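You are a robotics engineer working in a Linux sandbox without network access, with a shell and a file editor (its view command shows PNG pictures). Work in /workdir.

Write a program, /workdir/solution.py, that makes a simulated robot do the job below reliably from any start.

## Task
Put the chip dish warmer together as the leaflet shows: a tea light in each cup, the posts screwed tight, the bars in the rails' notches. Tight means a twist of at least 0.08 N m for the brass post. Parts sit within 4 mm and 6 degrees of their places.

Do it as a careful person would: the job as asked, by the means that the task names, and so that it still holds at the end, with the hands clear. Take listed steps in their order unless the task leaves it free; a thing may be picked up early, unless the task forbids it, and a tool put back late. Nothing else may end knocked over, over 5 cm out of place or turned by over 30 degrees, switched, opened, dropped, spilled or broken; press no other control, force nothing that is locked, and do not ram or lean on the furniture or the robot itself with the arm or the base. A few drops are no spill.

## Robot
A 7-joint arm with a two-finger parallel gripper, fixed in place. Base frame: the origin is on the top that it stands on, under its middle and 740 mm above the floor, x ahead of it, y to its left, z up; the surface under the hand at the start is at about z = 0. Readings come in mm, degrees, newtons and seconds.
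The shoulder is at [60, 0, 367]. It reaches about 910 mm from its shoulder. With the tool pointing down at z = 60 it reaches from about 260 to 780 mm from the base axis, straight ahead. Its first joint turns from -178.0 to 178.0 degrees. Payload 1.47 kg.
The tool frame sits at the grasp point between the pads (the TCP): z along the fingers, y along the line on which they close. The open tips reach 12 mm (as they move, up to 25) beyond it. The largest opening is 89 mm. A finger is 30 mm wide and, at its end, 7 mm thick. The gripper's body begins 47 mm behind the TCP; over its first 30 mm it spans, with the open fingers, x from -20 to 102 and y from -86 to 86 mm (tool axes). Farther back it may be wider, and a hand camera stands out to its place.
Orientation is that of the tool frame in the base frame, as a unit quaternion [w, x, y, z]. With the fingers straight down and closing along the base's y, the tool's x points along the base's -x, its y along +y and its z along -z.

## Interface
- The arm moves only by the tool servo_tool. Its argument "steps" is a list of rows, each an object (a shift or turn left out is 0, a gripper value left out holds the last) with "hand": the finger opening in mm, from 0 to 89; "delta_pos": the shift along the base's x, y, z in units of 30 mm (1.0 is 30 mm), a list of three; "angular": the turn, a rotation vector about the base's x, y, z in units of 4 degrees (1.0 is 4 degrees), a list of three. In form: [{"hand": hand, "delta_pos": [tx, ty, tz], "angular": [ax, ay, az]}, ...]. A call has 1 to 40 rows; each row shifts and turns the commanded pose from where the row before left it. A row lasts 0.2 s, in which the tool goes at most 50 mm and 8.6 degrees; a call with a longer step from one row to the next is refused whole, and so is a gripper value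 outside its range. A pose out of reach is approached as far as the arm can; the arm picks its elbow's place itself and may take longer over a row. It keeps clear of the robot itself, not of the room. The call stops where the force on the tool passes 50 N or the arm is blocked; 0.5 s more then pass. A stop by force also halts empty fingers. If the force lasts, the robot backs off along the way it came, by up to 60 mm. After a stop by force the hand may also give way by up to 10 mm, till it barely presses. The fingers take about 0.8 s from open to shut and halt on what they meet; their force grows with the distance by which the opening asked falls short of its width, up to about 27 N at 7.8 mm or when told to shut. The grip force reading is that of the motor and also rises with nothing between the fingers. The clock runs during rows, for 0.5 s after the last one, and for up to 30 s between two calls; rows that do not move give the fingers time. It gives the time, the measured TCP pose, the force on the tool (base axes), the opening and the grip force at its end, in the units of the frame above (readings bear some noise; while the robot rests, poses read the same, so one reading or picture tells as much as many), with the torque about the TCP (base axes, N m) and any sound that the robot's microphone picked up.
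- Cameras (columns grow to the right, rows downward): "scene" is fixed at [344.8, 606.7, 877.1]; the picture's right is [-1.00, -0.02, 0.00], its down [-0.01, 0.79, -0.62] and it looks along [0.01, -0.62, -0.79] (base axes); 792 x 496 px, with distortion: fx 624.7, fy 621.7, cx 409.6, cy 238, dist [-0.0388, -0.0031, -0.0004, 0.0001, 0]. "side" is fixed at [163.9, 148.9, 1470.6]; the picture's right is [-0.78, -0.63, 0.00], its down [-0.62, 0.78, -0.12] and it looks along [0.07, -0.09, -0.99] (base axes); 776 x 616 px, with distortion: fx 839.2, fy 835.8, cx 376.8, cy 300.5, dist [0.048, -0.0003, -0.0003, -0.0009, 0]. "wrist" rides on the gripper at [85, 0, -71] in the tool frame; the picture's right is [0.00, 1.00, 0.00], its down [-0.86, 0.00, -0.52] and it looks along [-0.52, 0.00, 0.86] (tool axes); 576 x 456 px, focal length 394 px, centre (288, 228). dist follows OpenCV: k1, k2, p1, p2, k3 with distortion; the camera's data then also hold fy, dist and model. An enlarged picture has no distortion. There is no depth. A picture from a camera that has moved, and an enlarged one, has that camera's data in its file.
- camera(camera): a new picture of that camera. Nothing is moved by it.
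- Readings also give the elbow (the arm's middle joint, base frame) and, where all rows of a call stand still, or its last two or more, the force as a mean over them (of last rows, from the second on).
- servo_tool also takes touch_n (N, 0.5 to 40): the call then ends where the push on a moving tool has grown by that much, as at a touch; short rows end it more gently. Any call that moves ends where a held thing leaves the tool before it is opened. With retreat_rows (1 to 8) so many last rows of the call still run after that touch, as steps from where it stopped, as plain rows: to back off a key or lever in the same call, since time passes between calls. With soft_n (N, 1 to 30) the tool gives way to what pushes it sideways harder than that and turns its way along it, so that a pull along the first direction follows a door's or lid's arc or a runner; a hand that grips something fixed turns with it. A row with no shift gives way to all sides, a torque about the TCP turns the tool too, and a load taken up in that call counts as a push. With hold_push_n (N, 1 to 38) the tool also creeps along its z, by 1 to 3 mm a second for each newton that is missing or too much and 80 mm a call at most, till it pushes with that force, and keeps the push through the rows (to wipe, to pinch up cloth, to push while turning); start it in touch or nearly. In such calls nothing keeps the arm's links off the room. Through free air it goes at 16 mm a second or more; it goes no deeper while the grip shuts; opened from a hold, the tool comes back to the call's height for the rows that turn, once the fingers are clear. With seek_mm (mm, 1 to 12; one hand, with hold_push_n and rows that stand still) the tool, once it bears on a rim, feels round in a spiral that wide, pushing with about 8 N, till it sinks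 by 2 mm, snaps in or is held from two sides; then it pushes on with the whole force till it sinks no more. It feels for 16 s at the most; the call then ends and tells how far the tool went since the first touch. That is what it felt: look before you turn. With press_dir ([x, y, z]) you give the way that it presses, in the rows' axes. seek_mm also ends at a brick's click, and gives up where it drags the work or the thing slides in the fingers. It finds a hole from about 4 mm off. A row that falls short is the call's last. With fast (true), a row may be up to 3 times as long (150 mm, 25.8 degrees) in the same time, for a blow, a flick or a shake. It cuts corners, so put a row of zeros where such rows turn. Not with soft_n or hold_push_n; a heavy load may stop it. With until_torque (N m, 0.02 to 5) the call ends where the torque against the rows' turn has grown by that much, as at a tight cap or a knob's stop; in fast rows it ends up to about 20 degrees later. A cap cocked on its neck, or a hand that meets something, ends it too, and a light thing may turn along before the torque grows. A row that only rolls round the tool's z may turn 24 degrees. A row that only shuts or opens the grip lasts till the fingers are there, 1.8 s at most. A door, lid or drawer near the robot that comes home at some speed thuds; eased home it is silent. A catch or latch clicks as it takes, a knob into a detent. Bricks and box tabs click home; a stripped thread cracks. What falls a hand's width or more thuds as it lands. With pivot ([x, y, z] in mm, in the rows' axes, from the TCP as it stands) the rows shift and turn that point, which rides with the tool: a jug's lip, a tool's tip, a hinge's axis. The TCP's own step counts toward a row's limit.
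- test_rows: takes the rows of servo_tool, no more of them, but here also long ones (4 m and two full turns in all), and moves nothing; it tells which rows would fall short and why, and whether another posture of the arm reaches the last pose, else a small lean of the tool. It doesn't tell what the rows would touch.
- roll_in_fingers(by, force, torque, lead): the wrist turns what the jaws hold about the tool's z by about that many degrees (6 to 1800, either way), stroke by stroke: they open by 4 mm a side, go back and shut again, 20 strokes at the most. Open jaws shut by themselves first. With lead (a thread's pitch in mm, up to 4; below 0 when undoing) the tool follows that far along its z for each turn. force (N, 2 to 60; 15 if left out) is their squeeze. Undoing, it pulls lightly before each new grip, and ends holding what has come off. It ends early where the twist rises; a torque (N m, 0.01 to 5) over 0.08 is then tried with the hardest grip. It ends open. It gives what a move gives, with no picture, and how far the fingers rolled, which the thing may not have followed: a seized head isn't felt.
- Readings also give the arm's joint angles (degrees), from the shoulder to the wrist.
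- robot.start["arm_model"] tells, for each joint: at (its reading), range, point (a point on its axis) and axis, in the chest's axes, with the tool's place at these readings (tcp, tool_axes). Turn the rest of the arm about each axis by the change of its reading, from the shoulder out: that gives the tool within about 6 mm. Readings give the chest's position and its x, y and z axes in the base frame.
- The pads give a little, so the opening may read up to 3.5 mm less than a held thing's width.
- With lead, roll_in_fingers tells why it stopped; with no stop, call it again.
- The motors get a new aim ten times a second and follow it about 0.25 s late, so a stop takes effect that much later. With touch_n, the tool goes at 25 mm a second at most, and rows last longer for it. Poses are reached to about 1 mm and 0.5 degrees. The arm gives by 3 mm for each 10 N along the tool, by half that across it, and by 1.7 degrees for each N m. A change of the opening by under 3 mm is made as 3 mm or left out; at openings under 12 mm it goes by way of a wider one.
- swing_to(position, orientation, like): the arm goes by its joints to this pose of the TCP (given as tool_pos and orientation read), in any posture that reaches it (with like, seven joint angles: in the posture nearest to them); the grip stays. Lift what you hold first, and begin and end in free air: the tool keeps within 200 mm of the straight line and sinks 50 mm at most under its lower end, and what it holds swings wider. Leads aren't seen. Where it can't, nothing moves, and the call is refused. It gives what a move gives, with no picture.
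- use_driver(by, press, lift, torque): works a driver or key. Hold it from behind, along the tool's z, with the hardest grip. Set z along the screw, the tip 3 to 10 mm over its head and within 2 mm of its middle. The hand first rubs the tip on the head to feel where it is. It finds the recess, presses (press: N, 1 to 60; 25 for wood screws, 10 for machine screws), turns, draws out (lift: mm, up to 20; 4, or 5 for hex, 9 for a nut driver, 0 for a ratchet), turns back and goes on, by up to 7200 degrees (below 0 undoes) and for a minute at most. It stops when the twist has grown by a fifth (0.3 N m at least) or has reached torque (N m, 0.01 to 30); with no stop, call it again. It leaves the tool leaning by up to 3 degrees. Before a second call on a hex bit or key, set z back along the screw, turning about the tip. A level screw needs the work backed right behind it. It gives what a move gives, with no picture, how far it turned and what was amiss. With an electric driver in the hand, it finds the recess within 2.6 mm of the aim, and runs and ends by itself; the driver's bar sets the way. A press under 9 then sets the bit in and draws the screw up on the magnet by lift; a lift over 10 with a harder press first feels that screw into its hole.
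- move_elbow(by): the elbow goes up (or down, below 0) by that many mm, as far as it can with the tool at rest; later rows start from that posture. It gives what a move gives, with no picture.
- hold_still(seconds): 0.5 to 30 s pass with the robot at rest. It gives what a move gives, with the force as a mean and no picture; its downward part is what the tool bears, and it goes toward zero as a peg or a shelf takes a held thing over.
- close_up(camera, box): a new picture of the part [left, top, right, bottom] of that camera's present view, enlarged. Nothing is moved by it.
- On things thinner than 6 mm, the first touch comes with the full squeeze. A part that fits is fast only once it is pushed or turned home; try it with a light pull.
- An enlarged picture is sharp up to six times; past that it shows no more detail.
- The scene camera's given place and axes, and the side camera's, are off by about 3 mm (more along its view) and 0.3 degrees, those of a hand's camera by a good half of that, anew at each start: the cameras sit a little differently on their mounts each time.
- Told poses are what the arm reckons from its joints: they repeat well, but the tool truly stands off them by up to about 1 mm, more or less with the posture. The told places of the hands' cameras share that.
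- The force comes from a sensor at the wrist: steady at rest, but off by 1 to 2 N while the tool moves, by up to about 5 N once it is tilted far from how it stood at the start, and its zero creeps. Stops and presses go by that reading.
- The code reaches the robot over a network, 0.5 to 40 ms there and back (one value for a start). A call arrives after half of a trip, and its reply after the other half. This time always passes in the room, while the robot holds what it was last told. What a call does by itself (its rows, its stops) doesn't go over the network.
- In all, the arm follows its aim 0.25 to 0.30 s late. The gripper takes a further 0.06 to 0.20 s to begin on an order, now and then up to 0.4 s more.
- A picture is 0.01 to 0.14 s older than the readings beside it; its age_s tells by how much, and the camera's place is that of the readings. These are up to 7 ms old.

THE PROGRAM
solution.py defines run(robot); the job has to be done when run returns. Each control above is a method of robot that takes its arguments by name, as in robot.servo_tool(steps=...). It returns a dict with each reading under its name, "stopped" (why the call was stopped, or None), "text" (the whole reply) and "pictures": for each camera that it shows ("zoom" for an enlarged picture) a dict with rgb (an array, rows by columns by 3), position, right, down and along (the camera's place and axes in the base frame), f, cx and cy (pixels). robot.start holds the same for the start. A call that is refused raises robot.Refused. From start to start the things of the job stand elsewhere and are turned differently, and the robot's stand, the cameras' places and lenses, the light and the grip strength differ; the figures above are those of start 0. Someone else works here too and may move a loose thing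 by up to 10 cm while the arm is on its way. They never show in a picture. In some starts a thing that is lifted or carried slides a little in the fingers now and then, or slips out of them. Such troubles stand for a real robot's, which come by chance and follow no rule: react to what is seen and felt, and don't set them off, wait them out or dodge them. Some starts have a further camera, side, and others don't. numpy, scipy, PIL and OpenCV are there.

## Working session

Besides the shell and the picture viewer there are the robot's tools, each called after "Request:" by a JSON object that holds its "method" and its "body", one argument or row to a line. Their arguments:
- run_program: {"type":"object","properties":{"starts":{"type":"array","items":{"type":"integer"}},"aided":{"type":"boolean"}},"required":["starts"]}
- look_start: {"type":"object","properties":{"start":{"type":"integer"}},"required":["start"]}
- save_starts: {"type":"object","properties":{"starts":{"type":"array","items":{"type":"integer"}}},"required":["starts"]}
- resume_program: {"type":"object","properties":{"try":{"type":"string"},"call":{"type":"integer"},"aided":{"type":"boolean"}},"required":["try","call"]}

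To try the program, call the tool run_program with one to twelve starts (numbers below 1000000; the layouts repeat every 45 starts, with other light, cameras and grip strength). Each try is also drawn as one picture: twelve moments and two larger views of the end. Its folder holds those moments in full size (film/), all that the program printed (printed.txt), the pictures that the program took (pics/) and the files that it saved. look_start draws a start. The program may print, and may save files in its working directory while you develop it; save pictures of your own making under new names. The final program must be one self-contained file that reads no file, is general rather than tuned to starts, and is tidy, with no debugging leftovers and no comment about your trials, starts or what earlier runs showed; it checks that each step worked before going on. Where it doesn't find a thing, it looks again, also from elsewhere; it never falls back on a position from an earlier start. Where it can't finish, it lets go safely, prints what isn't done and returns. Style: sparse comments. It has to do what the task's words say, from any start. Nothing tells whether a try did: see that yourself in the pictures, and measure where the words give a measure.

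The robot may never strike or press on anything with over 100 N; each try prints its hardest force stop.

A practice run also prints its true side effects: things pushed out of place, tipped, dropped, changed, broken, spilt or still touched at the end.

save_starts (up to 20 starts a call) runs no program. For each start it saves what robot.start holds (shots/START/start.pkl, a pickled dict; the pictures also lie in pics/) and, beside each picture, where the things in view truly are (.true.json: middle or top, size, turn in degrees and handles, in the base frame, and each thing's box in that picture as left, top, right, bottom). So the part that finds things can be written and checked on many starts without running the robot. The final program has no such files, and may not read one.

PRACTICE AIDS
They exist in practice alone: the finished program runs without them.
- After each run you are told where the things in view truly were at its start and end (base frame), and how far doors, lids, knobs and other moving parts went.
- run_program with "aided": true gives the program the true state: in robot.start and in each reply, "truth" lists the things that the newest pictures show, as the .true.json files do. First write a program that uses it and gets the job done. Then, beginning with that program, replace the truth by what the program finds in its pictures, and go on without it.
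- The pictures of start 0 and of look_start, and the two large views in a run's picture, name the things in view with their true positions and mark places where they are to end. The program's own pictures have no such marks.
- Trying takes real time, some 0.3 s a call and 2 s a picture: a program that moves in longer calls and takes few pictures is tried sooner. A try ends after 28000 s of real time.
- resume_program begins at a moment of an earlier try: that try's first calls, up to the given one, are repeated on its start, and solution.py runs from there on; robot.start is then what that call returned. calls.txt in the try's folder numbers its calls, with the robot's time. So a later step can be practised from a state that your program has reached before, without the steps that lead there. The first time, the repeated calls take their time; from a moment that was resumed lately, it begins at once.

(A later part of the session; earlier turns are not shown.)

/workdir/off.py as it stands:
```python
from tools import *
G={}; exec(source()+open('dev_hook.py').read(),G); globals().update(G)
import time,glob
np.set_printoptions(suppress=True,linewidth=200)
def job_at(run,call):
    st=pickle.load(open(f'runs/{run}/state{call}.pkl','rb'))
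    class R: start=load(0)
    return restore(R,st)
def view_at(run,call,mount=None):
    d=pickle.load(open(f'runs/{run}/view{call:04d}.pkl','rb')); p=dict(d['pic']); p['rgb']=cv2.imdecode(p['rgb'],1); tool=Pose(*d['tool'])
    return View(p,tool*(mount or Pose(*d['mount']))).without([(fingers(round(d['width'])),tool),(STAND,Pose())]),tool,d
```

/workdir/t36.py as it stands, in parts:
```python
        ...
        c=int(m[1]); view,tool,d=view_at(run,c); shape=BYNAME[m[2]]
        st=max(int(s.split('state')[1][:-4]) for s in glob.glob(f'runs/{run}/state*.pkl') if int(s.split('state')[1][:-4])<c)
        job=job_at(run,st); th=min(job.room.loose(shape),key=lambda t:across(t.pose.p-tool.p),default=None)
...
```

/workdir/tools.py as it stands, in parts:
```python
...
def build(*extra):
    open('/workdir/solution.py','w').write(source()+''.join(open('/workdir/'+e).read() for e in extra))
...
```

```bash
cd /workdir && sed -i "s/if int(s.split('state')\[1\]\[:-4\])<c)/if int(s.split('state')[1][:-4])<c) if any(int(s.split('state')[1][:-4])<c for s in glob.glob(f'runs\/{run}\/state*.pkl')) else None\n        if st is None: continue/" t36.py
(export OMP_NUM_THREADS=1 OPENBLAS_NUM_THREADS=1; python3 t36.py 0 > r0.txt 2>&1 & python3 t36.py 1 > r1.txt 2>&1; wait); cat r0.txt r1.txt | cut -c1-200; python3 -c "from tools import *; build('dev_hook.py')"
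```

```text
99 [(0.4, 'rail'), (0.41, 'rail'), (0.42, 'rail'), (0.42, 'rail'), (0.42, 'rail'), (0.42, 'rail'), (0.43, 'rail'), (0.43, 'rail')]
128 [(0.38, 'bar'), (0.39, 'bar'), (0.4, 'bar'), (0.41, 'bar'), (0.41, 'rail'), (0.41, 'rail'), (0.41, 'rail'), (0.42, 'bar')]
```

Request:
{"method": "run_program", "body": {
  "starts": [181,183,184,185,188,190,192,196,199,200,203,205],
  "aided": false
}}

```text
start 181: the program ran to its end; ended at 922 s after 464 calls; force stops 0; side effects: none; picture: runs/059_start181/film.png
truly, at the start (base frame, mm): candle cup middle [603.0, 59.0, 17.0], turned 80.0 degrees; tea light middle [516.0, 156.0, 18.0], turned -169.0 degrees; candle cup middle [509.0, -37.0, 17.0], turned 135.0 degrees; tea light middle [554.0, -3.0, 20.0], turned 46.0 degrees; candle cup middle [414.0, -112.0, 17.0], turned 71.0 degrees; tea light middle [481.0, 81.0, 20.0], turned 119.0 degrees; notched rail middle [132.0, -415.0, 18.0], turned -135.0 degrees; notched rail middle [87.0, -370.0, 18.0], turned -135.0 degrees; grid bar middle [64.0, -226.0, 18.0], turned -135.0 degrees; grid bar middle [24.0, -266.0, 18.0], turned -135.0 degrees; grid bar middle [-15.0, -305.0, 18.0], turned -135.0 degrees; grid bar middle [-55.0, -345.0, 18.0], turned -135.0 degrees; brass post middle [389.0, 279.0, 11.0], turned 156.0 degrees; brass post middle [316.0, 89.0, 21.0], turned 75.0 degrees; brass post middle [309.0, 195.0, 11.0], turned -23.0 degrees; brass post middle [271.0, 154.0, 11.0], turned -98.0 degrees
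truly, at the end (base frame, mm): candle cup middle [263.0, -143.0, 31.0], turned 82.0 degrees; tea light middle [262.0, -142.0, 38.0], turned 116.0 degrees; candle cup middle [299.0, -95.0, 31.0], turned 153.0 degrees; tea light middle [229.0, -191.0, 38.0], turned -7.0 degrees; candle cup middle [229.0, -191.0, 31.0], turned 44.0 degrees; tea light middle [299.0, -95.0, 38.0], turned 108.0 degrees; notched rail middle [219.0, -112.0, 82.0], turned -125.0 degrees; notched rail middle [309.0, -176.0, 82.0], turned -125.0 degrees; grid bar middle [277.0, -124.0, 90.0], turned -125.0 degrees; grid bar middle [249.0, -165.0, 90.0], turned -125.0 degrees; grid bar middle [222.0, -206.0, 90.0], turned -124.0 degrees; grid bar middle [307.0, -83.0, 90.0], turned 54.0 degrees; brass post middle [280.0, -23.0, 57.0], turned -171.0 degrees; brass post middle [247.0, -264.0, 57.0], turned -42.0 degrees; brass post middle [372.0, -88.0, 57.0], turned -71.0 degrees; brass post middle [156.0, -199.0, 57.0], turned 116.0 degrees
#142 Trying again: stopped in row 6: the held thing left the tool; the commanded pose is now the measured one.
#382 Trying again: the bar is not where it was.
#418 Trying again: no way to take the bar.
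#461 All assembled.

start 183: the program ran to its end; ended at 839 s after 407 calls; force stops 0; side effects: none; picture: runs/059_start183/film.png
truly, at the start (base frame, mm): candle cup middle [606.0, 79.0, 17.0], turned -168.0 degrees; tea light middle [549.0, 197.0, 17.0], turned 161.0 degrees; candle cup middle [551.0, -5.0, 17.0], turned 78.0 degrees; tea light middle [497.0, 98.0, 20.0], turned -90.0 degrees; candle cup middle [474.0, -85.0, 17.0], turned 71.0 degrees; tea light middle [420.0, 86.0, 20.0], turned 130.0 degrees; notched rail middle [168.0, -380.0, 18.0], turned -135.0 degrees; notched rail middle [122.0, -334.0, 18.0], turned -135.0 degrees; grid bar middle [99.0, -191.0, 18.0], turned -135.0 degrees; grid bar middle [59.0, -231.0, 18.0], turned -135.0 degrees; grid bar middle [20.0, -270.0, 18.0], turned -135.0 degrees; grid bar middle [-20.0, -310.0, 18.0], turned -135.0 degrees; brass post middle [389.0, 258.0, 11.0], turned 133.0 degrees; brass post middle [304.0, 83.0, 21.0], turned -51.0 degrees; brass post middle [444.0, 154.0, 21.0], turned -177.0 degrees; brass post middle [364.0, 192.0, 21.0], turned -84.0 degrees
truly, at the end (base frame, mm): candle cup middle [325.0, -55.0, 31.0], turned -153.0 degrees; tea light middle [325.0, -55.0, 38.0], turned 170.0 degrees; candle cup middle [273.0, -164.0, 31.0], turned 33.0 degrees; tea light middle [297.0, -110.0, 38.0], turned -128.0 degrees; candle cup middle [298.0, -110.0, 31.0], turned 99.0 degrees; tea light middle [272.0, -164.0, 38.0], turned 78.0 degrees; notched rail middle [247.0, -86.0, 82.0], turned -116.0 degrees; notched rail middle [349.0, -133.0, 82.0], turned -115.0 degrees; grid bar middle [332.0, -42.0, 90.0], turned -114.0 degrees; grid bar middle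 [266.0, -177.0, 90.0], turned -115.0 degrees; grid bar middle [287.0, -132.0, 90.0], turned -115.0 degrees; grid bar middle [309.0, -86.0, 90.0], turned -115.0 degrees; brass post middle [302.0, -231.0, 57.0], turned 21.0 degrees; brass post middle [396.0, -37.0, 57.0], turned 149.0 degrees; brass post middle [295.0, 12.0, 57.0], turned 45.0 degrees; brass post middle [201.0, -183.0, 57.0], turned -79.0 degrees
#187 Trying again: the post won't tighten.
#313 Trying again: stopped in row 4: the held thing left the tool; the commanded pose is now the measured one.
#406 All assembled.

start 184: the program ran to its end; ended at 939 s after 464 calls; force stops 0; side effects: none; picture: runs/059_start184/film.png
truly, at the start (base frame, mm): candle cup middle [629.0, 49.0, 17.0], turned 104.0 degrees; tea light middle [566.0, -18.0, 20.0], turned 54.0 degrees; candle cup middle [508.0, 39.0, 17.0], turned -63.0 degrees; tea light middle [554.0, 175.0, 20.0], turned -18.0 degrees; candle cup middle [496.0, -64.0, 17.0], turned 130.0 degrees; tea light middle [549.0, 90.0, 20.0], turned 142.0 degrees; notched rail middle [95.0, -437.0, 18.0], turned -132.0 degrees; notched rail middle [122.0, -334.0, 18.0], turned -135.0 degrees; grid bar middle [99.0, -191.0, 18.0], turned -135.0 degrees; grid bar middle [59.0, -231.0, 18.0], turned -135.0 degrees; grid bar middle [20.0, -270.0, 18.0], turned -135.0 degrees; grid bar middle [-20.0, -310.0, 18.0], turned -135.0 degrees; brass post middle [365.0, 251.0, 11.0], turned 14.0 degrees; brass post middle [385.0, 164.0, 21.0], turned -152.0 degrees; brass post middle [296.0, 178.0, 11.0], turned 56.0 degrees; brass post middle [341.0, 200.0, 11.0], turned 148.0 degrees
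truly, at the end (base frame, mm): candle cup middle [320.0, -54.0, 31.0], turned -173.0 degrees; tea light middle [320.0, -54.0, 38.0], turned 29.0 degrees; candle cup middle [270.0, -166.0, 31.0], turned -101.0 degrees; tea light middle [270.0, -166.0, 38.0], turned -67.0 degrees; candle cup middle [294.0, -111.0, 31.0], turned 154.0 degrees; tea light middle [294.0, -111.0, 38.0], turned 149.0 degrees; notched rail middle [346.0, -134.0, 82.0], turned -114.0 degrees; notched rail middle [244.0, -88.0, 82.0], turned -114.0 degrees; grid bar middle [327.0, -43.0, 90.0], turned -115.0 degrees; grid bar middle [264.0, -180.0, 90.0], turned -114.0 degrees; grid bar middle [285.0, -134.0, 90.0], turned -115.0 degrees; grid bar middle [307.0, -90.0, 90.0], turned -115.0 degrees; brass post middle [302.0, -232.0, 57.0], turned 109.0 degrees; brass post middle [390.0, -35.0, 57.0], turned -73.0 degrees; brass post middle [288.0, 11.0, 57.0], turned 130.0 degrees; brass post middle [200.0, -186.0, 57.0], turned 71.0 degrees
#58 Trying again: the grip missed the cup.
#131 Trying again: the grip missed the post.
#162 Trying again: stopped in row 5: the held thing left the tool; the commanded pose is now the measured one.
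#265 Trying again: the post doesn't sit right.
#318 Trying again: stopped in row 7: the held thing left the tool; the commanded pose is now the measured one.
#401 Trying again: stopped in row 1: the held thing left the tool; the commanded pose is now the measured one.
#463 All assembled.

start 185: the program ran to its end; ended at 713 s after 353 calls; force stops 0; side effects: none; picture: runs/059_start185/film.png
truly, at the start (base frame, mm): candle cup middle [614.0, 24.0, 17.0], turned 83.0 degrees; tea light middle [564.0, 112.0, 20.0], turned -35.0 degrees; candle cup middle [502.0, 40.0, 17.0], turned 139.0 degrees; tea light middle [517.0, 210.0, 20.0], turned -139.0 degrees; candle cup middle [489.0, -47.0, 17.0], turned 74.0 degrees; tea light middle [403.0, 40.0, 20.0], turned -155.0 degrees; notched rail middle [136.0, -400.0, 18.0], turned 51.0 degrees; notched rail middle [122.0, -334.0, 18.0], turned -135.0 degrees; grid bar middle [99.0, -191.0, 18.0], turned -135.0 degrees; grid bar middle [59.0, -231.0, 18.0], turned -135.0 degrees; grid bar middle [20.0, -270.0, 18.0], turned -135.0 degrees; grid bar middle [-66.0, -363.0, 9.0], turned -137.0 degrees; brass post middle [457.0, 173.0, 21.0], turned 172.0 degrees; brass post middle [334.0, 180.0, 18.0], turned 95.0 degrees; brass post middle [287.0, 159.0, 11.0], turned -94.0 degrees; brass post middle [339.0, 85.0, 43.0], turned -135.0 degrees
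truly, at the end (base frame, mm): candle cup middle [322.0, -59.0, 31.0], turned 135.0 degrees; tea light middle [271.0, -166.0, 38.0], turned -81.0 degrees; candle cup middle [296.0, -113.0, 31.0], turned 130.0 degrees; tea light middle [321.0, -59.0, 38.0], turned -144.0 degrees; candle cup middle [271.0, -167.0, 31.0], turned 45.0 degrees; tea light middle [295.0, -112.0, 38.0], turned 164.0 degrees; notched rail middle [348.0, -136.0, 82.0], turned 64.0 degrees; notched rail middle [246.0, -87.0, 82.0], turned -116.0 degrees; grid bar middle [265.0, -178.0, 90.0], turned -116.0 degrees; grid bar middle [308.0, -90.0, 90.0], turned -116.0 degrees; grid bar middle [286.0, -134.0, 90.0], turned -116.0 degrees; grid bar middle [330.0, -43.0, 90.0], turned -116.0 degrees; brass post middle [293.0, 9.0, 57.0], turned 10.0 degrees; brass post middle [300.0, -234.0, 57.0], turned 69.0 degrees; brass post middle [199.0, -185.0, 57.0], turned 86.0 degrees; brass post middle [394.0, -40.0, 57.0], turned -157.0 degrees
#29 Trying again: the cup is not where it was.
#42 Trying again: stopped in row 4: the held thing left the tool; the commanded pose is now the measured one.
#353 All assembled.

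start 188: the program ran to its end; ended at 780 s after 404 calls; force stops 0; side effects: none; picture: runs/059_start188/film.png
truly, at the start (base frame, mm): candle cup middle [367.0, 587.0, 17.0], turned -36.0 degrees; tea light middle [207.0, 470.0, 20.0], turned -142.0 degrees; candle cup middle [388.0, 490.0, 17.0], turned 38.0 degrees; tea light middle [270.0, 490.0, 20.0], turned -90.0 degrees; candle cup middle [395.0, 408.0, 17.0], turned 162.0 degrees; tea light middle [231.0, 391.0, 20.0], turned -46.0 degrees; notched rail middle [399.0, -122.0, 18.0], turned 86.0 degrees; notched rail middle [323.0, -50.0, 18.0], turned -90.0 degrees; grid bar middle [205.0, 35.0, 18.0], turned -90.0 degrees; grid bar middle [202.0, -200.0, 9.0], turned 95.0 degrees; grid bar middle [205.0, -77.0, 18.0], turned -90.0 degrees; grid bar middle [205.0, -133.0, 18.0], turned -90.0 degrees; brass post middle [38.0, 550.0, 11.0], turned -157.0 degrees; brass post middle [78.0, 441.0, 11.0], turned 126.0 degrees; brass post middle [100.0, 479.0, 15.0], turned -141.0 degrees; brass post middle [141.0, 434.0, 21.0], turned 125.0 degrees
truly, at the end (base frame, mm): candle cup middle [270.0, 297.0, 31.0], turned -28.0 degrees; tea light middle [269.0, 296.0, 38.0], turned -163.0 degrees; candle cup middle [301.0, 183.0, 31.0], turned 19.0 degrees; tea light middle [300.0, 182.0, 38.0], turned -123.0 degrees; candle cup middle [285.0, 239.0, 31.0], turned 176.0 degrees; tea light middle [285.0, 238.0, 38.0], turned -56.0 degrees; notched rail middle [340.0, 253.0, 82.0], turned -76.0 degrees; notched rail middle [231.0, 226.0, 82.0], turned 105.0 degrees; grid bar middle [279.0, 264.0, 90.0], turned -75.0 degrees; grid bar middle [268.0, 313.0, 90.0], turned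 104.0 degrees; grid bar middle [292.0, 216.0, 90.0], turned -75.0 degrees; grid bar middle [304.0, 168.0, 90.0], turned -76.0 degrees; brass post middle [259.0, 121.0, 57.0], turned 124.0 degrees; brass post middle [312.0, 359.0, 57.0], turned 172.0 degrees; brass post middle [367.0, 150.0, 57.0], turned -48.0 degrees; brass post middle [204.0, 330.0, 57.0], turned 78.0 degrees
#42 Trying again: the cup is not where it was.
#353 Trying again: no way to take the bar.
#385 All assembled.

start 190: the program ran to its end; ended at 749 s after 368 calls; force stops 0; side effects: none; picture: runs/059_start190/film.png
truly, at the start (base frame, mm): candle cup middle [411.0, 36.0, 17.0], turned 105.0 degrees; tea light middle [630.0, 39.0, 20.0], turned -14.0 degrees; candle cup middle [554.0, 152.0, 17.0], turned -111.0 degrees; tea light middle [441.0, 114.0, 20.0], turned -37.0 degrees; candle cup middle [414.0, -139.0, 17.0], turned -32.0 degrees; tea light middle [583.0, -4.0, 20.0], turned -68.0 degrees; notched rail middle [168.0, -380.0, 18.0], turned -135.0 degrees; notched rail middle [122.0, -334.0, 18.0], turned -135.0 degrees; grid bar middle [99.0, -191.0, 18.0], turned -135.0 degrees; grid bar middle [59.0, -231.0, 18.0], turned -135.0 degrees; grid bar middle [-79.0, -342.0, 9.0], turned -152.0 degrees; grid bar middle [-20.0, -310.0, 18.0], turned -135.0 degrees; brass post middle [466.0, 175.0, 21.0], turned -96.0 degrees; brass post middle [281.0, 152.0, 11.0], turned 90.0 degrees; brass post middle [361.0, 221.0, 11.0], turned 135.0 degrees; brass post middle [343.0, 250.0, 11.0], turned 132.0 degrees
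truly, at the end (base frame, mm): candle cup middle [298.0, -110.0, 31.0], turned 111.0 degrees; tea light middle [273.0, -164.0, 38.0], turned -52.0 degrees; candle cup middle [273.0, -165.0, 31.0], turned -160.0 degrees; tea light middle [297.0, -109.0, 38.0], turned -54.0 degrees; candle cup middle [324.0, -55.0, 31.0], turned 0.0 degrees; tea light middle [325.0, -55.0, 38.0], turned -50.0 degrees; notched rail middle [248.0, -86.0, 82.0], turned -115.0 degrees; notched rail middle [350.0, -134.0, 82.0], turned -115.0 degrees; grid bar middle [267.0, -177.0, 90.0], turned -115.0 degrees; grid bar middle [310.0, -87.0, 90.0], turned -115.0 degrees; grid bar middle [332.0, -41.0, 90.0], turned -116.0 degrees; grid bar middle [288.0, -132.0, 90.0], turned -115.0 degrees; brass post middle [395.0, -37.0, 57.0], turned 160.0 degrees; brass post middle [294.0, 11.0, 57.0], turned 127.0 degrees; brass post middle [302.0, -232.0, 57.0], turned -133.0 degrees; brass post middle [201.0, -184.0, 57.0], turned 8.0 degrees
#368 All assembled.

start 192: the program ran to its end; ended at 778 s after 378 calls; force stops 0; side effects: none; picture: runs/059_start192/film.png
truly, at the start (base frame, mm): candle cup middle [593.0, 128.0, 17.0], turned 147.0 degrees; tea light middle [648.0, 44.0, 17.0], turned -51.0 degrees; candle cup middle [494.0, 162.0, 17.0], turned 160.0 degrees; tea light middle [499.0, 43.0, 20.0], turned -67.0 degrees; candle cup middle [453.0, -27.0, 17.0], turned -78.0 degrees; tea light middle [550.0, -4.0, 20.0], turned -169.0 degrees; notched rail middle [168.0, -380.0, 18.0], turned -135.0 degrees; notched rail middle [122.0, -334.0, 18.0], turned -135.0 degrees; grid bar middle [99.0, -191.0, 18.0], turned -135.0 degrees; grid bar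 middle [59.0, -231.0, 18.0], turned -135.0 degrees; grid bar middle [-73.0, -353.0, 9.0], turned 40.0 degrees; grid bar middle [-20.0, -310.0, 18.0], turned -135.0 degrees; brass post middle [358.0, 247.0, 11.0], turned -22.0 degrees; brass post middle [384.0, 130.0, 21.0], turned -154.0 degrees; brass post middle [338.0, 210.0, 11.0], turned -151.0 degrees; brass post middle [285.0, 159.0, 11.0], turned 146.0 degrees
truly, at the end (base frame, mm): candle cup middle [299.0, -112.0, 31.0], turned 139.0 degrees; tea light middle [325.0, -56.0, 38.0], turned -122.0 degrees; candle cup middle [273.0, -165.0, 31.0], turned 105.0 degrees; tea light middle [298.0, -112.0, 38.0], turned -108.0 degrees; candle cup middle [325.0, -56.0, 31.0], turned -41.0 degrees; tea light middle [272.0, -164.0, 38.0], turned 160.0 degrees; notched rail middle [248.0, -88.0, 82.0], turned -116.0 degrees; notched rail middle [348.0, -136.0, 82.0], turned -116.0 degrees; grid bar middle [265.0, -180.0, 90.0], turned -116.0 degrees; grid bar middle [312.0, -90.0, 90.0], turned -115.0 degrees; grid bar middle [329.0, -43.0, 90.0], turned -116.0 degrees; grid bar middle [287.0, -134.0, 90.0], turned -116.0 degrees; brass post middle [302.0, -232.0, 57.0], turned -60.0 degrees; brass post middle [396.0, -38.0, 57.0], turned -20.0 degrees; brass post middle [295.0, 11.0, 57.0], turned 138.0 degrees; brass post middle [201.0, -184.0, 57.0], turned 79.0 degrees
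#261 Trying again: stopped in row 4: the held thing left the tool; the commanded pose is now the measured one.
#377 All assembled.

start 196: the program ran to its end; ended at 788 s after 398 calls; force stops 0; side effects: none; picture: runs/059_start196/film.png
truly, at the start (base frame, mm): candle cup middle [618.0, 54.0, 16.0], turned 61.0 degrees; tea light middle [511.0, 99.0, 20.0], turned 90.0 degrees; candle cup middle [467.0, 28.0, 17.0], turned 118.0 degrees; tea light middle [575.0, -26.0, 18.0], turned -22.0 degrees; candle cup middle [398.0, -61.0, 17.0], turned -133.0 degrees; tea light middle [380.0, 10.0, 20.0], turned -74.0 degrees; notched rail middle [161.0, -390.0, 18.0], turned -136.0 degrees; notched rail middle [87.0, -370.0, 18.0], turned -135.0 degrees; grid bar middle [64.0, -226.0, 18.0], turned -135.0 degrees; grid bar middle [24.0, -266.0, 18.0], turned -135.0 degrees; grid bar middle [-15.0, -305.0, 18.0], turned -135.0 degrees; grid bar middle [-55.0, -345.0, 18.0], turned -135.0 degrees; brass post middle [489.0, 217.0, 12.0], turned -18.0 degrees; brass post middle [361.0, 76.0, 21.0], turned 100.0 degrees; brass post middle [235.0, 155.0, 11.0], turned -18.0 degrees; brass post middle [304.0, 50.0, 43.0], turned -135.0 degrees
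truly, at the end (base frame, mm): candle cup middle [289.0, -121.0, 31.0], turned 76.0 degrees; tea light middle [244.0, -165.0, 38.0], turned 66.0 degrees; candle cup middle [245.0, -165.0, 31.0], turned 114.0 degrees; tea light middle [288.0, -121.0, 38.0], turned -72.0 degrees; candle cup middle [205.0, -207.0, 31.0], turned -175.0 degrees; tea light middle [204.0, -207.0, 38.0], turned -138.0 degrees; notched rail middle [206.0, -125.0, 82.0], turned 46.0 degrees; notched rail middle [286.0, -204.0, 82.0], turned -135.0 degrees; grid bar middle [298.0, -111.0, 90.0], turned -135.0 degrees; grid bar middle [229.0, -183.0, 90.0], turned -135.0 degrees; grid bar middle [263.0, -147.0, 90.0], turned -135.0 degrees; grid bar middle [193.0, -217.0, 90.0], turned -134.0 degrees; brass post middle [282.0, -48.0, 57.0], turned 0.0 degrees; brass post middle [211.0, -281.0, 57.0], turned 60.0 degrees; brass post middle [131.0, -202.0, 57.0], turned 85.0 degrees; brass post middle [362.0, -127.0, 57.0], turned -164.0 degrees
#53 Trying again: the cup is not where it was.
#259 Trying again: stopped in row 4: the held thing left the tool; the commanded pose is now the measured one.
#397 All assembled.

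start 199: the program ran to its end; ended at 768 s after 385 calls; force stops 0; side effects: none; picture: runs/059_start199/film.png
truly, at the start (base frame, mm): candle cup middle [600.0, 102.0, 17.0], turned 87.0 degrees; tea light middle [489.0, 151.0, 20.0], turned 68.0 degrees; candle cup middle [543.0, 28.0, 17.0], turned -37.0 degrees; tea light middle [467.0, 85.0, 20.0], turned -135.0 degrees; candle cup middle [422.0, -93.0, 17.0], turned 137.0 degrees; tea light middle [409.0, 45.0, 20.0], turned -149.0 degrees; notched rail middle [168.0, -380.0, 18.0], turned -135.0 degrees; notched rail middle [122.0, -334.0, 18.0], turned -135.0 degrees; grid bar middle [99.0, -191.0, 18.0], turned -135.0 degrees; grid bar middle [59.0, -231.0, 18.0], turned -135.0 degrees; grid bar middle [20.0, -270.0, 18.0], turned -135.0 degrees; grid bar middle [-115.0, -313.0, 9.0], turned -57.0 degrees; brass post middle [382.0, 262.0, 11.0], turned 80.0 degrees; brass post middle [345.0, 215.0, 11.0], turned 1.0 degrees; brass post middle [364.0, 140.0, 21.0], turned 162.0 degrees; brass post middle [326.0, 179.0, 17.0], turned 64.0 degrees
truly, at the end (base frame, mm): candle cup middle [296.0, -115.0, 31.0], turned 9.0 degrees; tea light middle [269.0, -168.0, 38.0], turned 12.0 degrees; candle cup middle [322.0, -60.0, 31.0], turned -21.0 degrees; tea light middle [320.0, -60.0, 38.0], turned -177.0 degrees; candle cup middle [270.0, -168.0, 31.0], turned 105.0 degrees; tea light middle [297.0, -115.0, 38.0], turned -135.0 degrees; notched rail middle [245.0, -91.0, 82.0], turned -116.0 degrees; notched rail middle [346.0, -140.0, 82.0], turned -116.0 degrees; grid bar middle [263.0, -183.0, 90.0], turned -116.0 degrees; grid bar middle [306.0, -93.0, 90.0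], turned -116.0 degrees; grid bar middle [285.0, -138.0, 90.0], turned -116.0 degrees; grid bar middle [327.0, -47.0, 90.0], turned -116.0 degrees; brass post middle [198.0, -188.0, 57.0], turned -47.0 degrees; brass post middle [292.0, 7.0, 57.0], turned -8.0 degrees; brass post middle [393.0, -43.0, 57.0], turned 116.0 degrees; brass post middle [299.0, -237.0, 57.0], turned 21.0 degrees
#235 Trying again: stopped in row 10: the held thing left the tool; the commanded pose is now the measured one.
#331 Trying again: stopped in row 3: the held thing left the tool; the commanded pose is now the measured one.
#385 All assembled.

start 200: the program ran to its end; ended at 824 s after 497 calls; force stops 0; side effects: none; picture: runs/059_start200/film.png
truly, at the start (base frame, mm): candle cup middle [415.0, 570.0, 17.0], turned -97.0 degrees; tea light middle [282.0, 567.0, 20.0], turned 153.0 degrees; candle cup middle [355.0, 490.0, 17.0], turned -90.0 degrees; tea light middle [235.0, 472.0, 20.0], turned -137.0 degrees; candle cup middle [380.0, 241.0, 17.0], turned 61.0 degrees; tea light middle [270.0, 410.0, 20.0], turned -90.0 degrees; notched rail middle [387.0, -50.0, 18.0], turned -90.0 degrees; notched rail middle [323.0, -50.0, 18.0], turned -90.0 degrees; grid bar middle [205.0, 35.0, 18.0], turned -90.0 degrees; grid bar middle [205.0, -21.0, 18.0], turned -90.0 degrees; grid bar middle [205.0, -77.0, 18.0], turned -90.0 degrees; grid bar middle [205.0, -192.0, 15.0], turned 80.0 degrees; brass post middle [175.0, 643.0, 12.0], turned 18.0 degrees; brass post middle [90.0, 403.0, 11.0], turned 164.0 degrees; brass post middle [107.0, 442.0, 16.0], turned -141.0 degrees; brass post middle [152.0, 508.0, 21.0], turned -175.0 degrees
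truly, at the end (base frame, mm): candle cup middle [246.0, 303.0, 31.0], turned -83.0 degrees; tea light middle [267.0, 245.0, 38.0], turned 149.0 degrees; candle cup middle [266.0, 246.0, 31.0], turned -69.0 degrees; tea light middle [286.0, 190.0, 38.0], turned -167.0 degrees; candle cup middle [286.0, 190.0, 31.0], turned 75.0 degrees; tea light middle [246.0, 303.0, 38.0], turned -119.0 degrees; notched rail middle [214.0, 228.0, 82.0], turned 110.0 degrees; notched rail middle [319.0, 267.0, 82.0], turned 110.0 degrees; grid bar middle [258.0, 271.0, 90.0], turned -70.0 degrees; grid bar middle [241.0, 318.0, 90.0], turned -70.0 degrees; grid bar middle [292.0, 177.0, 90.0], turned -70.0 degrees; grid bar middle [275.0, 224.0, 90.0], turned 110.0 degrees; brass post middle [282.0, 368.0, 57.0], turned -32.0 degrees; brass post middle [355.0, 165.0, 57.0], turned -14.0 degrees; brass post middle [250.0, 126.0, 57.0], turned 107.0 degrees; brass post middle [176.0, 329.0, 57.0], turned 116.0 degrees
#412 All assembled.

start 203: the program ran to its end; ended at 730 s after 362 calls; force stops 0; side effects: none; picture: runs/059_start203/film.png
truly, at the start (base frame, mm): candle cup middle [311.0, 500.0, 17.0], turned 174.0 degrees; tea light middle [237.0, 525.0, 18.0], turned 100.0 degrees; candle cup middle [369.0, 398.0, 17.0], turned -102.0 degrees; tea light middle [415.0, 492.0, 20.0], turned 22.0 degrees; candle cup middle [279.0, 290.0, 17.0], turned -77.0 degrees; tea light middle [222.0, 354.0, 20.0], turned 85.0 degrees; notched rail middle [410.0, -106.0, 18.0], turned 91.0 degrees; notched rail middle [323.0, -150.0, 18.0], turned -90.0 degrees; grid bar middle [205.0, -65.0, 18.0], turned -90.0 degrees; grid bar middle [205.0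, -121.0, 18.0], turned -90.0 degrees; grid bar middle [205.0, -177.0, 18.0], turned -90.0 degrees; grid bar middle [205.0, -233.0, 18.0], turned -90.0 degrees; brass post middle [180.0, 511.0, 21.0], turned -104.0 degrees; brass post middle [146.0, 365.0, 21.0], turned 68.0 degrees; brass post middle [127.0, 405.0, 21.0], turned -113.0 degrees; brass post middle [86.0, 345.0, 11.0], turned 102.0 degrees
truly, at the end (base frame, mm): candle cup middle [310.0, 74.0, 31.0], turned 130.0 degrees; tea light middle [270.0, 187.0, 38.0], turned 15.0 degrees; candle cup middle [290.0, 129.0, 31.0], turned -99.0 degrees; tea light middle [290.0, 129.0, 38.0], turned 23.0 degrees; candle cup middle [270.0, 187.0, 31.0], turned -104.0 degrees; tea light middle [309.0, 73.0, 38.0], turned 42.0 degrees; notched rail middle [237.0, 111.0, 82.0], turned -71.0 degrees; notched rail middle [343.0, 148.0, 82.0], turned 109.0 degrees; grid bar middle [314.0, 58.0, 90.0], turned -71.0 degrees; grid bar middle [266.0, 200.0, 90.0], turned -71.0 degrees; grid bar middle [281.0, 153.0, 90.0], turned -71.0 degrees; grid bar middle [299.0, 105.0, 90.0], turned -70.0 degrees; brass post middle [378.0, 46.0, 57.0], turned 47.0 degrees; brass post middle [308.0, 250.0, 57.0], turned -163.0 degrees; brass post middle [202.0, 214.0, 57.0], turned 21.0 degrees; brass post middle [273.0, 10.0, 57.0], turned -6.0 degrees
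#362 All assembled.

start 205: the program ran to its end; ended at 748 s after 370 calls; force stops 0; side effects: none; picture: runs/059_start205/film.png
truly, at the start (base frame, mm): candle cup middle [661.0, -383.0, 17.0], turned 115.0 degrees; tea light middle [678.0, -232.0, 20.0], turned 154.0 degrees; candle cup middle [499.0, -273.0, 17.0], turned -4.0 degrees; tea light middle [597.0, -240.0, 20.0], turned -104.0 degrees; candle cup middle [241.0, -386.0, 17.0], turned -155.0 degrees; tea light middle [673.0, -317.0, 20.0], turned 1.0 degrees; notched rail middle [60.0, -387.0, 18.0], turned -177.0 degrees; notched rail middle [50.0, -323.0, 18.0], turned 180.0 degrees; grid bar middle [135.0, -205.0, 18.0], turned 180.0 degrees; grid bar middle [79.0, -205.0, 18.0], turned 180.0 degrees; grid bar middle [23.0, -205.0, 18.0], turned 180.0 degrees; grid bar middle [-33.0, -205.0, 18.0], turned 180.0 degrees; brass post middle [750.0, -135.0, 14.0], turned -52.0 degrees; brass post middle [485.0, -184.0, 21.0], turned 91.0 degrees; brass post middle [614.0, -90.0, 11.0], turned 51.0 degrees; brass post middle [509.0, -127.0, 21.0], turned -144.0 degrees
truly, at the end (base frame, mm): candle cup middle [379.0, -249.0, 31.0], turned 108.0 degrees; tea light middle [318.0, -248.0, 38.0], turned 135.0 degrees; candle cup middle [319.0, -248.0, 31.0], turned -16.0 degrees; tea light middle [260.0, -247.0, 38.0], turned -125.0 degrees; candle cup middle [260.0, -248.0, 31.0], turned -143.0 degrees; tea light middle [378.0, -248.0, 38.0], turned -15.0 degrees; notched rail middle [319.0, -193.0, 82.0], turned 180.0 degrees; notched rail middle [318.0, -304.0, 82.0], turned 180.0 degrees; grid bar middle [394.0, -250.0, 90.0], turned 179.0 degrees; grid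 bar middle [294.0, -248.0, 90.0], turned -180.0 degrees; grid bar middle [343.0, -249.0, 90.0], turned 180.0 degrees; grid bar middle [243.0, -248.0, 90.0], turned 180.0 degrees; brass post middle [212.0, -193.0, 57.0], turned 152.0 degrees; brass post middle [428.0, -193.0, 57.0], turned -85.0 degrees; brass post middle [211.0, -305.0, 57.0], turned 30.0 degrees; brass post middle [427.0, -305.0, 57.0], turned 124.0 degrees
#212 Trying again: the post is not where it was.
#332 Trying again: stopped in row 3: the held thing left the tool; the commanded pose is now the measured one.
#370 All assembled.
```

```bash
cd /workdir; ls runs/059_start183 | grep -v "^view\|^o0\|^state"; grep -n -B9 -A16 "won't tighten" runs/059_start183/log.txt | cut -c1-230; echo =======; grep -n -B8 -A16 "sit right" runs/059_start184/log.txt | cut -c1-230
```

```text
calls.txt
film
film.png
log.txt
pics
printed.txt
solution.py
78-  #160 above -0.0 F [-0.3 -0.6  0.9] J [ 78.  75. -62.  99.  44.  85. -49.]
79--- #161 t=328 set down
80-  #163 SWING True [ 80.  56. -80.  85.  25. 112. -50.] -> [ 95. -57. -58. 139. -45.  83.  40.] off 4.0 3s w37
81-  #165 refit post  s0.54 f0.96 
82-  #170 picked post at [421. 130.  43.] lean 0 twist -5 w 21.3 Fz -0.1
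83-  #172 load post shift [-0.6  0.1 20.2] [-0.1  0.2  0. ]  w 21.3 s0.45 f0.81
84-  #172 plate [ 1.3  0.1 -0. ] 0.16 s0.61 f0.99
85-  #177 above -0.2 F [ 0.7  0.5 -3.9] J [ 72. -45. -92. 168. -80.  46.  54.]
86-  #186 screwed False -174:0.02 240:0.01 -238:0.02 240:0.02 -241:0.01 240:-0.01 -240:0.03 240:0.03 -66:0.01 [ 71. -50. -92. 168. -82.  51.  56.] elbow 555
87:Trying again: the post won't tighten.
88-  #195 plate [-1. -0. -0.] 0.03 s0.46 f0.98
89-  stock 16
90--- #195 t=401 recover
91-  #197 refit post  s0.48 f0.75 
92-  #204 screwed True -180:0.01 240:-0.04!J-17 6:0.13 6:0.11 6:0.24 60:0.01 [  77.  -52. -101.  167.  -91.   51.   60.] elbow 538
93-  #206 seated post True 0.47 f0.73 [0.  0.2 0.4] [-0.5 -0.1  0.1] 
94-  #208 refit post  s0.50 f0.94 pin 0.67
95-  #210 SWING True [109. -60. -60. 146. -64.  66.  46.] -> [-64.  60. 121. 138. -48.  86.  43.] off 1.0 4s w89
96-  #212 refit post  s0.46 f0.90 s0.50 f0.94 pin 0.68
97-  #214 picked post at [389. 258.  11.] lean -35 twist 6 w 21.3 Fz -1.4
98-  #216 load post shift [ 0.8 -0.1  0.2] [-0.  0. -0.]  w 21.3 s0.43 f0.97
99-  #218 above 0.9 F [-0.1 -0.7  0. ] J [ -20.   55.   52.  151. -136.   89.  155.]
100--- #219 t=452 set down
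101-  #221 refit post  s0.54 f0.95 
102-  #226 picked post at [442. 152.  43.] lean 0 twist -7 w 21.3 Fz -1.6
103-  #228 load post shift [-0.1 -0.  -0. ] [ 0.   0.1 -0. ]  w 21.3 s0.51 f0.95
=======
111-  #236 SWING True [  5.  23.  16.  90.  -2. 103.   7.] -> [ 95. -56. -58. 139. -45.  83.  41.] off 5.0 3s w37
112-  #238 refit post  s0.54 f0.95 
113-  #241 picked post at [421. 129.  43.] lean -0 twist -5 w 21.1 Fz -0.9
114-  #243 load post shift [ 0.2 -0.  -0.1] [0.  0.1 0. ]  w 21.1 s0.43 f0.85
115-  #243 plate [ 0.3 -0.2  0. ] -0.0 s0.54 f0.99
116-  #248 above 7.9 F [-0.2  0.  -0.9] J [ 75. -44. -96. 168. -84.  44.  63.]
117-  #263 screwed True -185:-0.01 240:0.00 -240:-0.01 240:-0.02 -240:0.00 240:0.00 -240:0.00 240:0.01 -240:-0.01 240:-0.11!J-8 6:0.13 6:0.11 6:0.39 56:-0.01 [ 76. -47. -99. 168. -88.  46.  65.] elbow 562
118-  #265 seated post False 0.25 f0.58 [-1.3 -0.5  0.1] [-0.2  0.4 -0.1] 
119:Trying again: the post doesn't sit right.
120-  #274 plate [-1.4  2.1 -0. ] 1.41 s0.44 f0.97
121-  #274 seated post True 0.45 f0.67 [0.2 0.1 0.1] [0.3 0.  0. ] 
122-  stock 16
123--- #274 t=552 recover
124-  #276 refit post  s0.66 f0.94 pin 0.66
125-  #278 SWING True [106. -61. -56. 149. -61.  66.  45.] -> [-66.  53. 123. 139. -42.  80.  38.] off 1.0 5s w89
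126-  #280 refit post  s0.47 f0.88 s0.65 f0.94 pin 0.66
127-  #282 picked post at [365. 252.  10.] lean -35 twist 64 w 21.1 Fz -0.6
128-  #284 load post shift [-1.8  0.1  2.7] [0.  0.2 0. ]  w 21.1 s0.42 f0.97
129-  #286 above -2.9 F [-0.9  0.3 -0.2] J [ -16.   62.   57.  151. -131.   99.  156.]
130--- #287 t=582 set down
131-  #289 refit post  s0.51 f0.94 
132-  #291 picked post at [408. 188.  43.] lean -0 twist 2 w 22.1 Fz -0.7
133-  #293 load post shift [ 0.7 -0.1  0.2] [ 0.  0. -0.]  w 22.1 s0.53 f0.88
134-  #293 plate [ 0.  -0.1 -0. ] -0.0 s0.32 f0.99
135-  #295 above -0.4 F [ 0.5  0.  -2.2] J [-130.   57.   75.  148.  -83.   55.   48.]
```

```bash
cd /workdir && sed -n '/#372/,$p' runs/059_start181/log.txt | grep -v "seated\|plate \[" | cut -c1-250 | head -60; echo =======; grep -B8 -A16 "no way" runs/059_start188/log.txt | grep -v REFUSED | cut -c1-230; grep -c REFUSED runs/059_*/log.txt | tr '\n' ' '; grep REFUSED runs/059_start200/log.txt | cut -c1-200 | awk '{c[$1]++; l[$1]=$0} END{for(k in c) print c[k], l[k]}'
```

```text
=======
-- #244 t=494 insert
  #246 refit post  s0.50 f0.93 pin 0.69
  #248 SWING True [  2.  58. 108. 130. -69.  67.  46.] -> [-17.  51. 124. 140. -42.  79.  37.] off 1.0 1s w88
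  #250 refit post  s0.45 f0.89 s0.50 f0.93 pin 0.68
  #252 picked post at [ 37. 550.  11.] lean -30 twist 20 w 21.7 Fz -0.6
  #254 load post shift [ 0.4 -0.2  0.1] [-0.  -0.1 -0. ]  w 21.7 s0.44 f0.96
  #256 above 0.5 F [-0.2  0.  -1.3] J [  56.   51.   43.  139. -119.   88.  165.]
-- #257 t=521 set down
  #258 SWING False [ -7.  33. 124. 150. -86.  88. 132.] -> [ -7.  33. 124. 150. -86.  88. 132.] off 246.0 0s w37
  #258 SWING False [ -7.  33. 124. 150. -86.  88. 132.] -> [ -7.  33. 124. 150. -86.  88. 132.] off 245.0 0s w37
  #258 SWING False [ -7.  33. 124. 150. -86.  88. 132.] -> [ -7.  33. 124. 150. -86.  88. 132.] off 246.0 0s w37
  #258 SWING False [ -7.  33. 124. 150. -86.  88. 132.] -> [ -7.  33. 124. 150. -86.  88. 132.] off 246.0 0s w37
  #258 SWING False [ -7.  33. 124. 150. -86.  88. 132.] -> [ -7.  33. 124. 150. -86.  88. 132.] off 245.0 0s w37
  #258 SWING False [ -7.  33. 124. 150. -86.  88. 132.] -> [ -7.  33. 124. 150. -86.  88. 132.] off 245.0 0s w37
  #258 SWING False [ -7.  33. 124. 150. -86.  88. 132.] -> [ -7.  33. 124. 150. -86.  88. 132.] off 247.0 0s w37
  #259 SWING True [ -7.  33. 124. 150. -86.  88. 132.] -> [-17.  72. 121. 137. -55.  96.  49.] off 1.0 2s w37
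  #261 SWING False [ -2.  66. 109. 119. -60.  93.  48.] -> [ -2.  66. 109. 119. -60.  93.  48.] off 231.0 0s w44
  #261 SWING False [ -2.  66. 109. 119. -60.  93.  48.] -> [ -2.  66. 109. 119. -60.  93.  48.] off 230.0 0s w44
  #261 SWING False [ -2.  66. 109. 119. -60.  93.  48.] -> [ -2.  66. 109. 119. -60.  93.  48.] off 231.0 0s w44
  #261 SWING False [ -2.  66. 109. 119. -60.  93.  48.] -> [ -2.  66. 109. 119. -60.  93.  48.] off 231.0 0s w44
  #261 SWING False [ -2.  66. 109. 119. -60.  93.  48.] -> [ -2.  66. 109. 119. -60.  93.  48.] off 230.0 0s w44
  #261 SWING False [ -2.  66. 109. 119. -60.  93.  48.] -> [ -2.  66. 109. 119. -60.  93.  48.] off 230.0 0s w44
  #263 refit post  s0.52 f0.95 
  #268 picked post at [154. 429.  43.] lean 0 twist -3 w 22.0 Fz -2.0
  #269 SWING False [ -2.  66. 109. 119. -60.  93.  48.] -> [ -2.  66. 109. 119. -60.  93.  48.] off 168.0 0s w22
  #269 SWING False [ -2.  66. 109. 119. -60.  93.  48.] -> [ -2.  66. 109. 119. -60.  93.  48.] off 168.0 0s w22
  #269 SWING False [ -2.  66. 109. 119. -60.  93.  48.] -> [ -2.  66. 109. 119. -60.  93.  48.] off 166.0 0s w22
  #269 SWING False [ -2.  66. 109. 119. -60.  93.  48.] -> [ -2.  66. 109. 119. -60.  93.  48.] off 168.0 0s w22
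  #269 SWING False [ -2.  66. 109. 119. -60.  93.  48.] -> [ -2.  66. 109. 119. -60.  93.  48.] off 168.0 0s w22
  #269 SWING False [ -2.  66. 109. 119. -60.  93.  48.] -> [ -2.  66. 109. 119. -60.  93.  48.] off 168.0 0s w22
  #270 SWING True [ -2.  66. 109. 119. -60.  93.  48.] -> [ 99. -48. -55. 140. -39.  76.  34.] off 4.0 5s w22
  #272 load post shift [-0.1  0.  -0. ] [ 0. -0. -0.]  w 22.0 s0.51 f0.90
  #272 plate [ 0.4 -0.8 -0. ] -0.13 s0.49 f0.98
  #277 above -0.8 F [ 0.7  1.  -4.3] J [ 111.  -29. -103.  168.  -81.   28.   63.]
  #290 screwed True -183:0.00 240:0.02 -239:0.01 240:0.01 -240:0.00 240:0.02 -241:0.01 240:0.02 -240:0.01 240:-0.11!J3 6:0.14 6:0.28 50:0.01 [ 107.  -39. -101.  168.  -85.   38.   64.] elbow 589
  #292 seated post True 0.46 f0.73 [-0.2  0.3  0. ] [-0.3  0.2 -0.1] 
-- #292 t=608 insert
  #294 refit rail  s0.47 f0.64 
  #296 picked rail at [ 399. -122.   18.] lean -0 twist -74 w 22.0 Fz -2.1
  #298 load rail shift [-0.  -0.1  3.5] [ 0.1 -0.3 -0.5]  w 22.0 s0.44 f0.92
  #298 plate [-1.3 -0.5  0. ] -0.21 s0.65 f0.97
  #302 above 0.4 F [ 0.6 -0.3 -1.9] J [ 140.  -50. -104.  142.  -71.   52.  -14.]
  #304 seated rail True 0.46 f0.97 [-0.   0.2  0.3] [ 0.3  0.1 -0.1] 
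-- #304 t=634 insert
  #306 SWING True [121. -50. -64. 133. -44.  79. -25.] -> [ 69. -63. -59. 138. -50.  88.  45.] off 2.0 2s w36
--
  #343 refit bar  s0.52 f0.98 
  #345 picked bar at [ 204. -133.   18.] lean -10 twist 42 w 9.9 Fz -2.7
  #347 load bar shift [0.2 0.1 0.1] [ 0.  -0.3  0.1]  w 9.9 s0.38 f0.98
  #347 plate [-0.  0.  0.] -0.18 s0.65 f0.98
  #349 above 0.4 F [ 0.9 -0.1 -2.4] J [ 124.  -32. -100.  153.  -46.   43.   51.]
  #351 seated bar True 0.33 f0.98 [ 0.5 -0.1  0.4] [ 0.2 -0.3 -0.2] 
-- #351 t=719 insert
  #353 refit bar  s0.47 f0.97 
Trying again: no way to take the bar.
  #362 plate [-0.9  0.1  0.3] -0.13 s0.49 f0.97
  stock 16
-- #362 t=734 recover
  #364 refit bar  s0.61 f0.99 
  #366 picked bar at [ 202. -200.    9.] lean -30 twist 68 w 16.0 Fz -2.4
  #368 load bar shift [-0.  -0.1 -0. ] [-0.   0.1 -0. ]  w 16.0 s0.71 f0.98
  #370 above 0.4 F [ 1.4  0.9 -0.7] J [ 129.  -41. -125.  146.  -88.   63.  -11.]
-- #371 t=757 set down
  #373 refit bar  s0.53 f0.96 
  #375 picked bar at [380.   8.  19.] lean -0 twist 89 w 16.0 Fz -1.9
  #377 load bar shift [0. 0. 0.] [0. 0. 0.]  w 16.0 s0.18 f1.00
  #377 plate [ 0.  -0.4  0.1] -0.02 s0.60 f0.96
  #380 above -1.1 F [2.3 3.5 2.5] J [ 98.  62. -29.  88.  -9.  96.  58.]
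  #382 seated bar True 0.37 f0.89 [-0.6 -0.3 -0.4] [ 0.  -0.   0.1] 
-- #382 t=775 insert
  #384 plate [-0.4  0.5  0.3] 0.13 s0.54 f0.97
runs/059_start181/log.txt:3 runs/059_start183/log.txt:1 runs/059_start184/log.txt:1 runs/059_start185/log.txt:0 runs/059_start188/log.txt:19 runs/059_start190/log.txt:0 runs/059_start192/log.txt:1 runs/059_start196/log.txt:1 runs/059_start199/log.txt:0 runs/059_start200/log.txt:85 runs/059_start203/log.txt:0 runs/059_start205/log.txt:0 16   #278 REFUSED swing_to it found no way there; nothing moved
16   #269 REFUSED swing_to it found no way there; nothing moved
1   #154 REFUSED swing_to it found no way there; nothing moved
8   #261 REFUSED swing_to it found no way there; nothing moved
16   #280 REFUSED swing_to it found no way there; nothing moved
16   #271 REFUSED swing_to it found no way there; nothing moved
8   #258 REFUSED swing_to it found no way there; nothing moved
4   #151 REFUSED swing_to it found no way there; nothing moved
```

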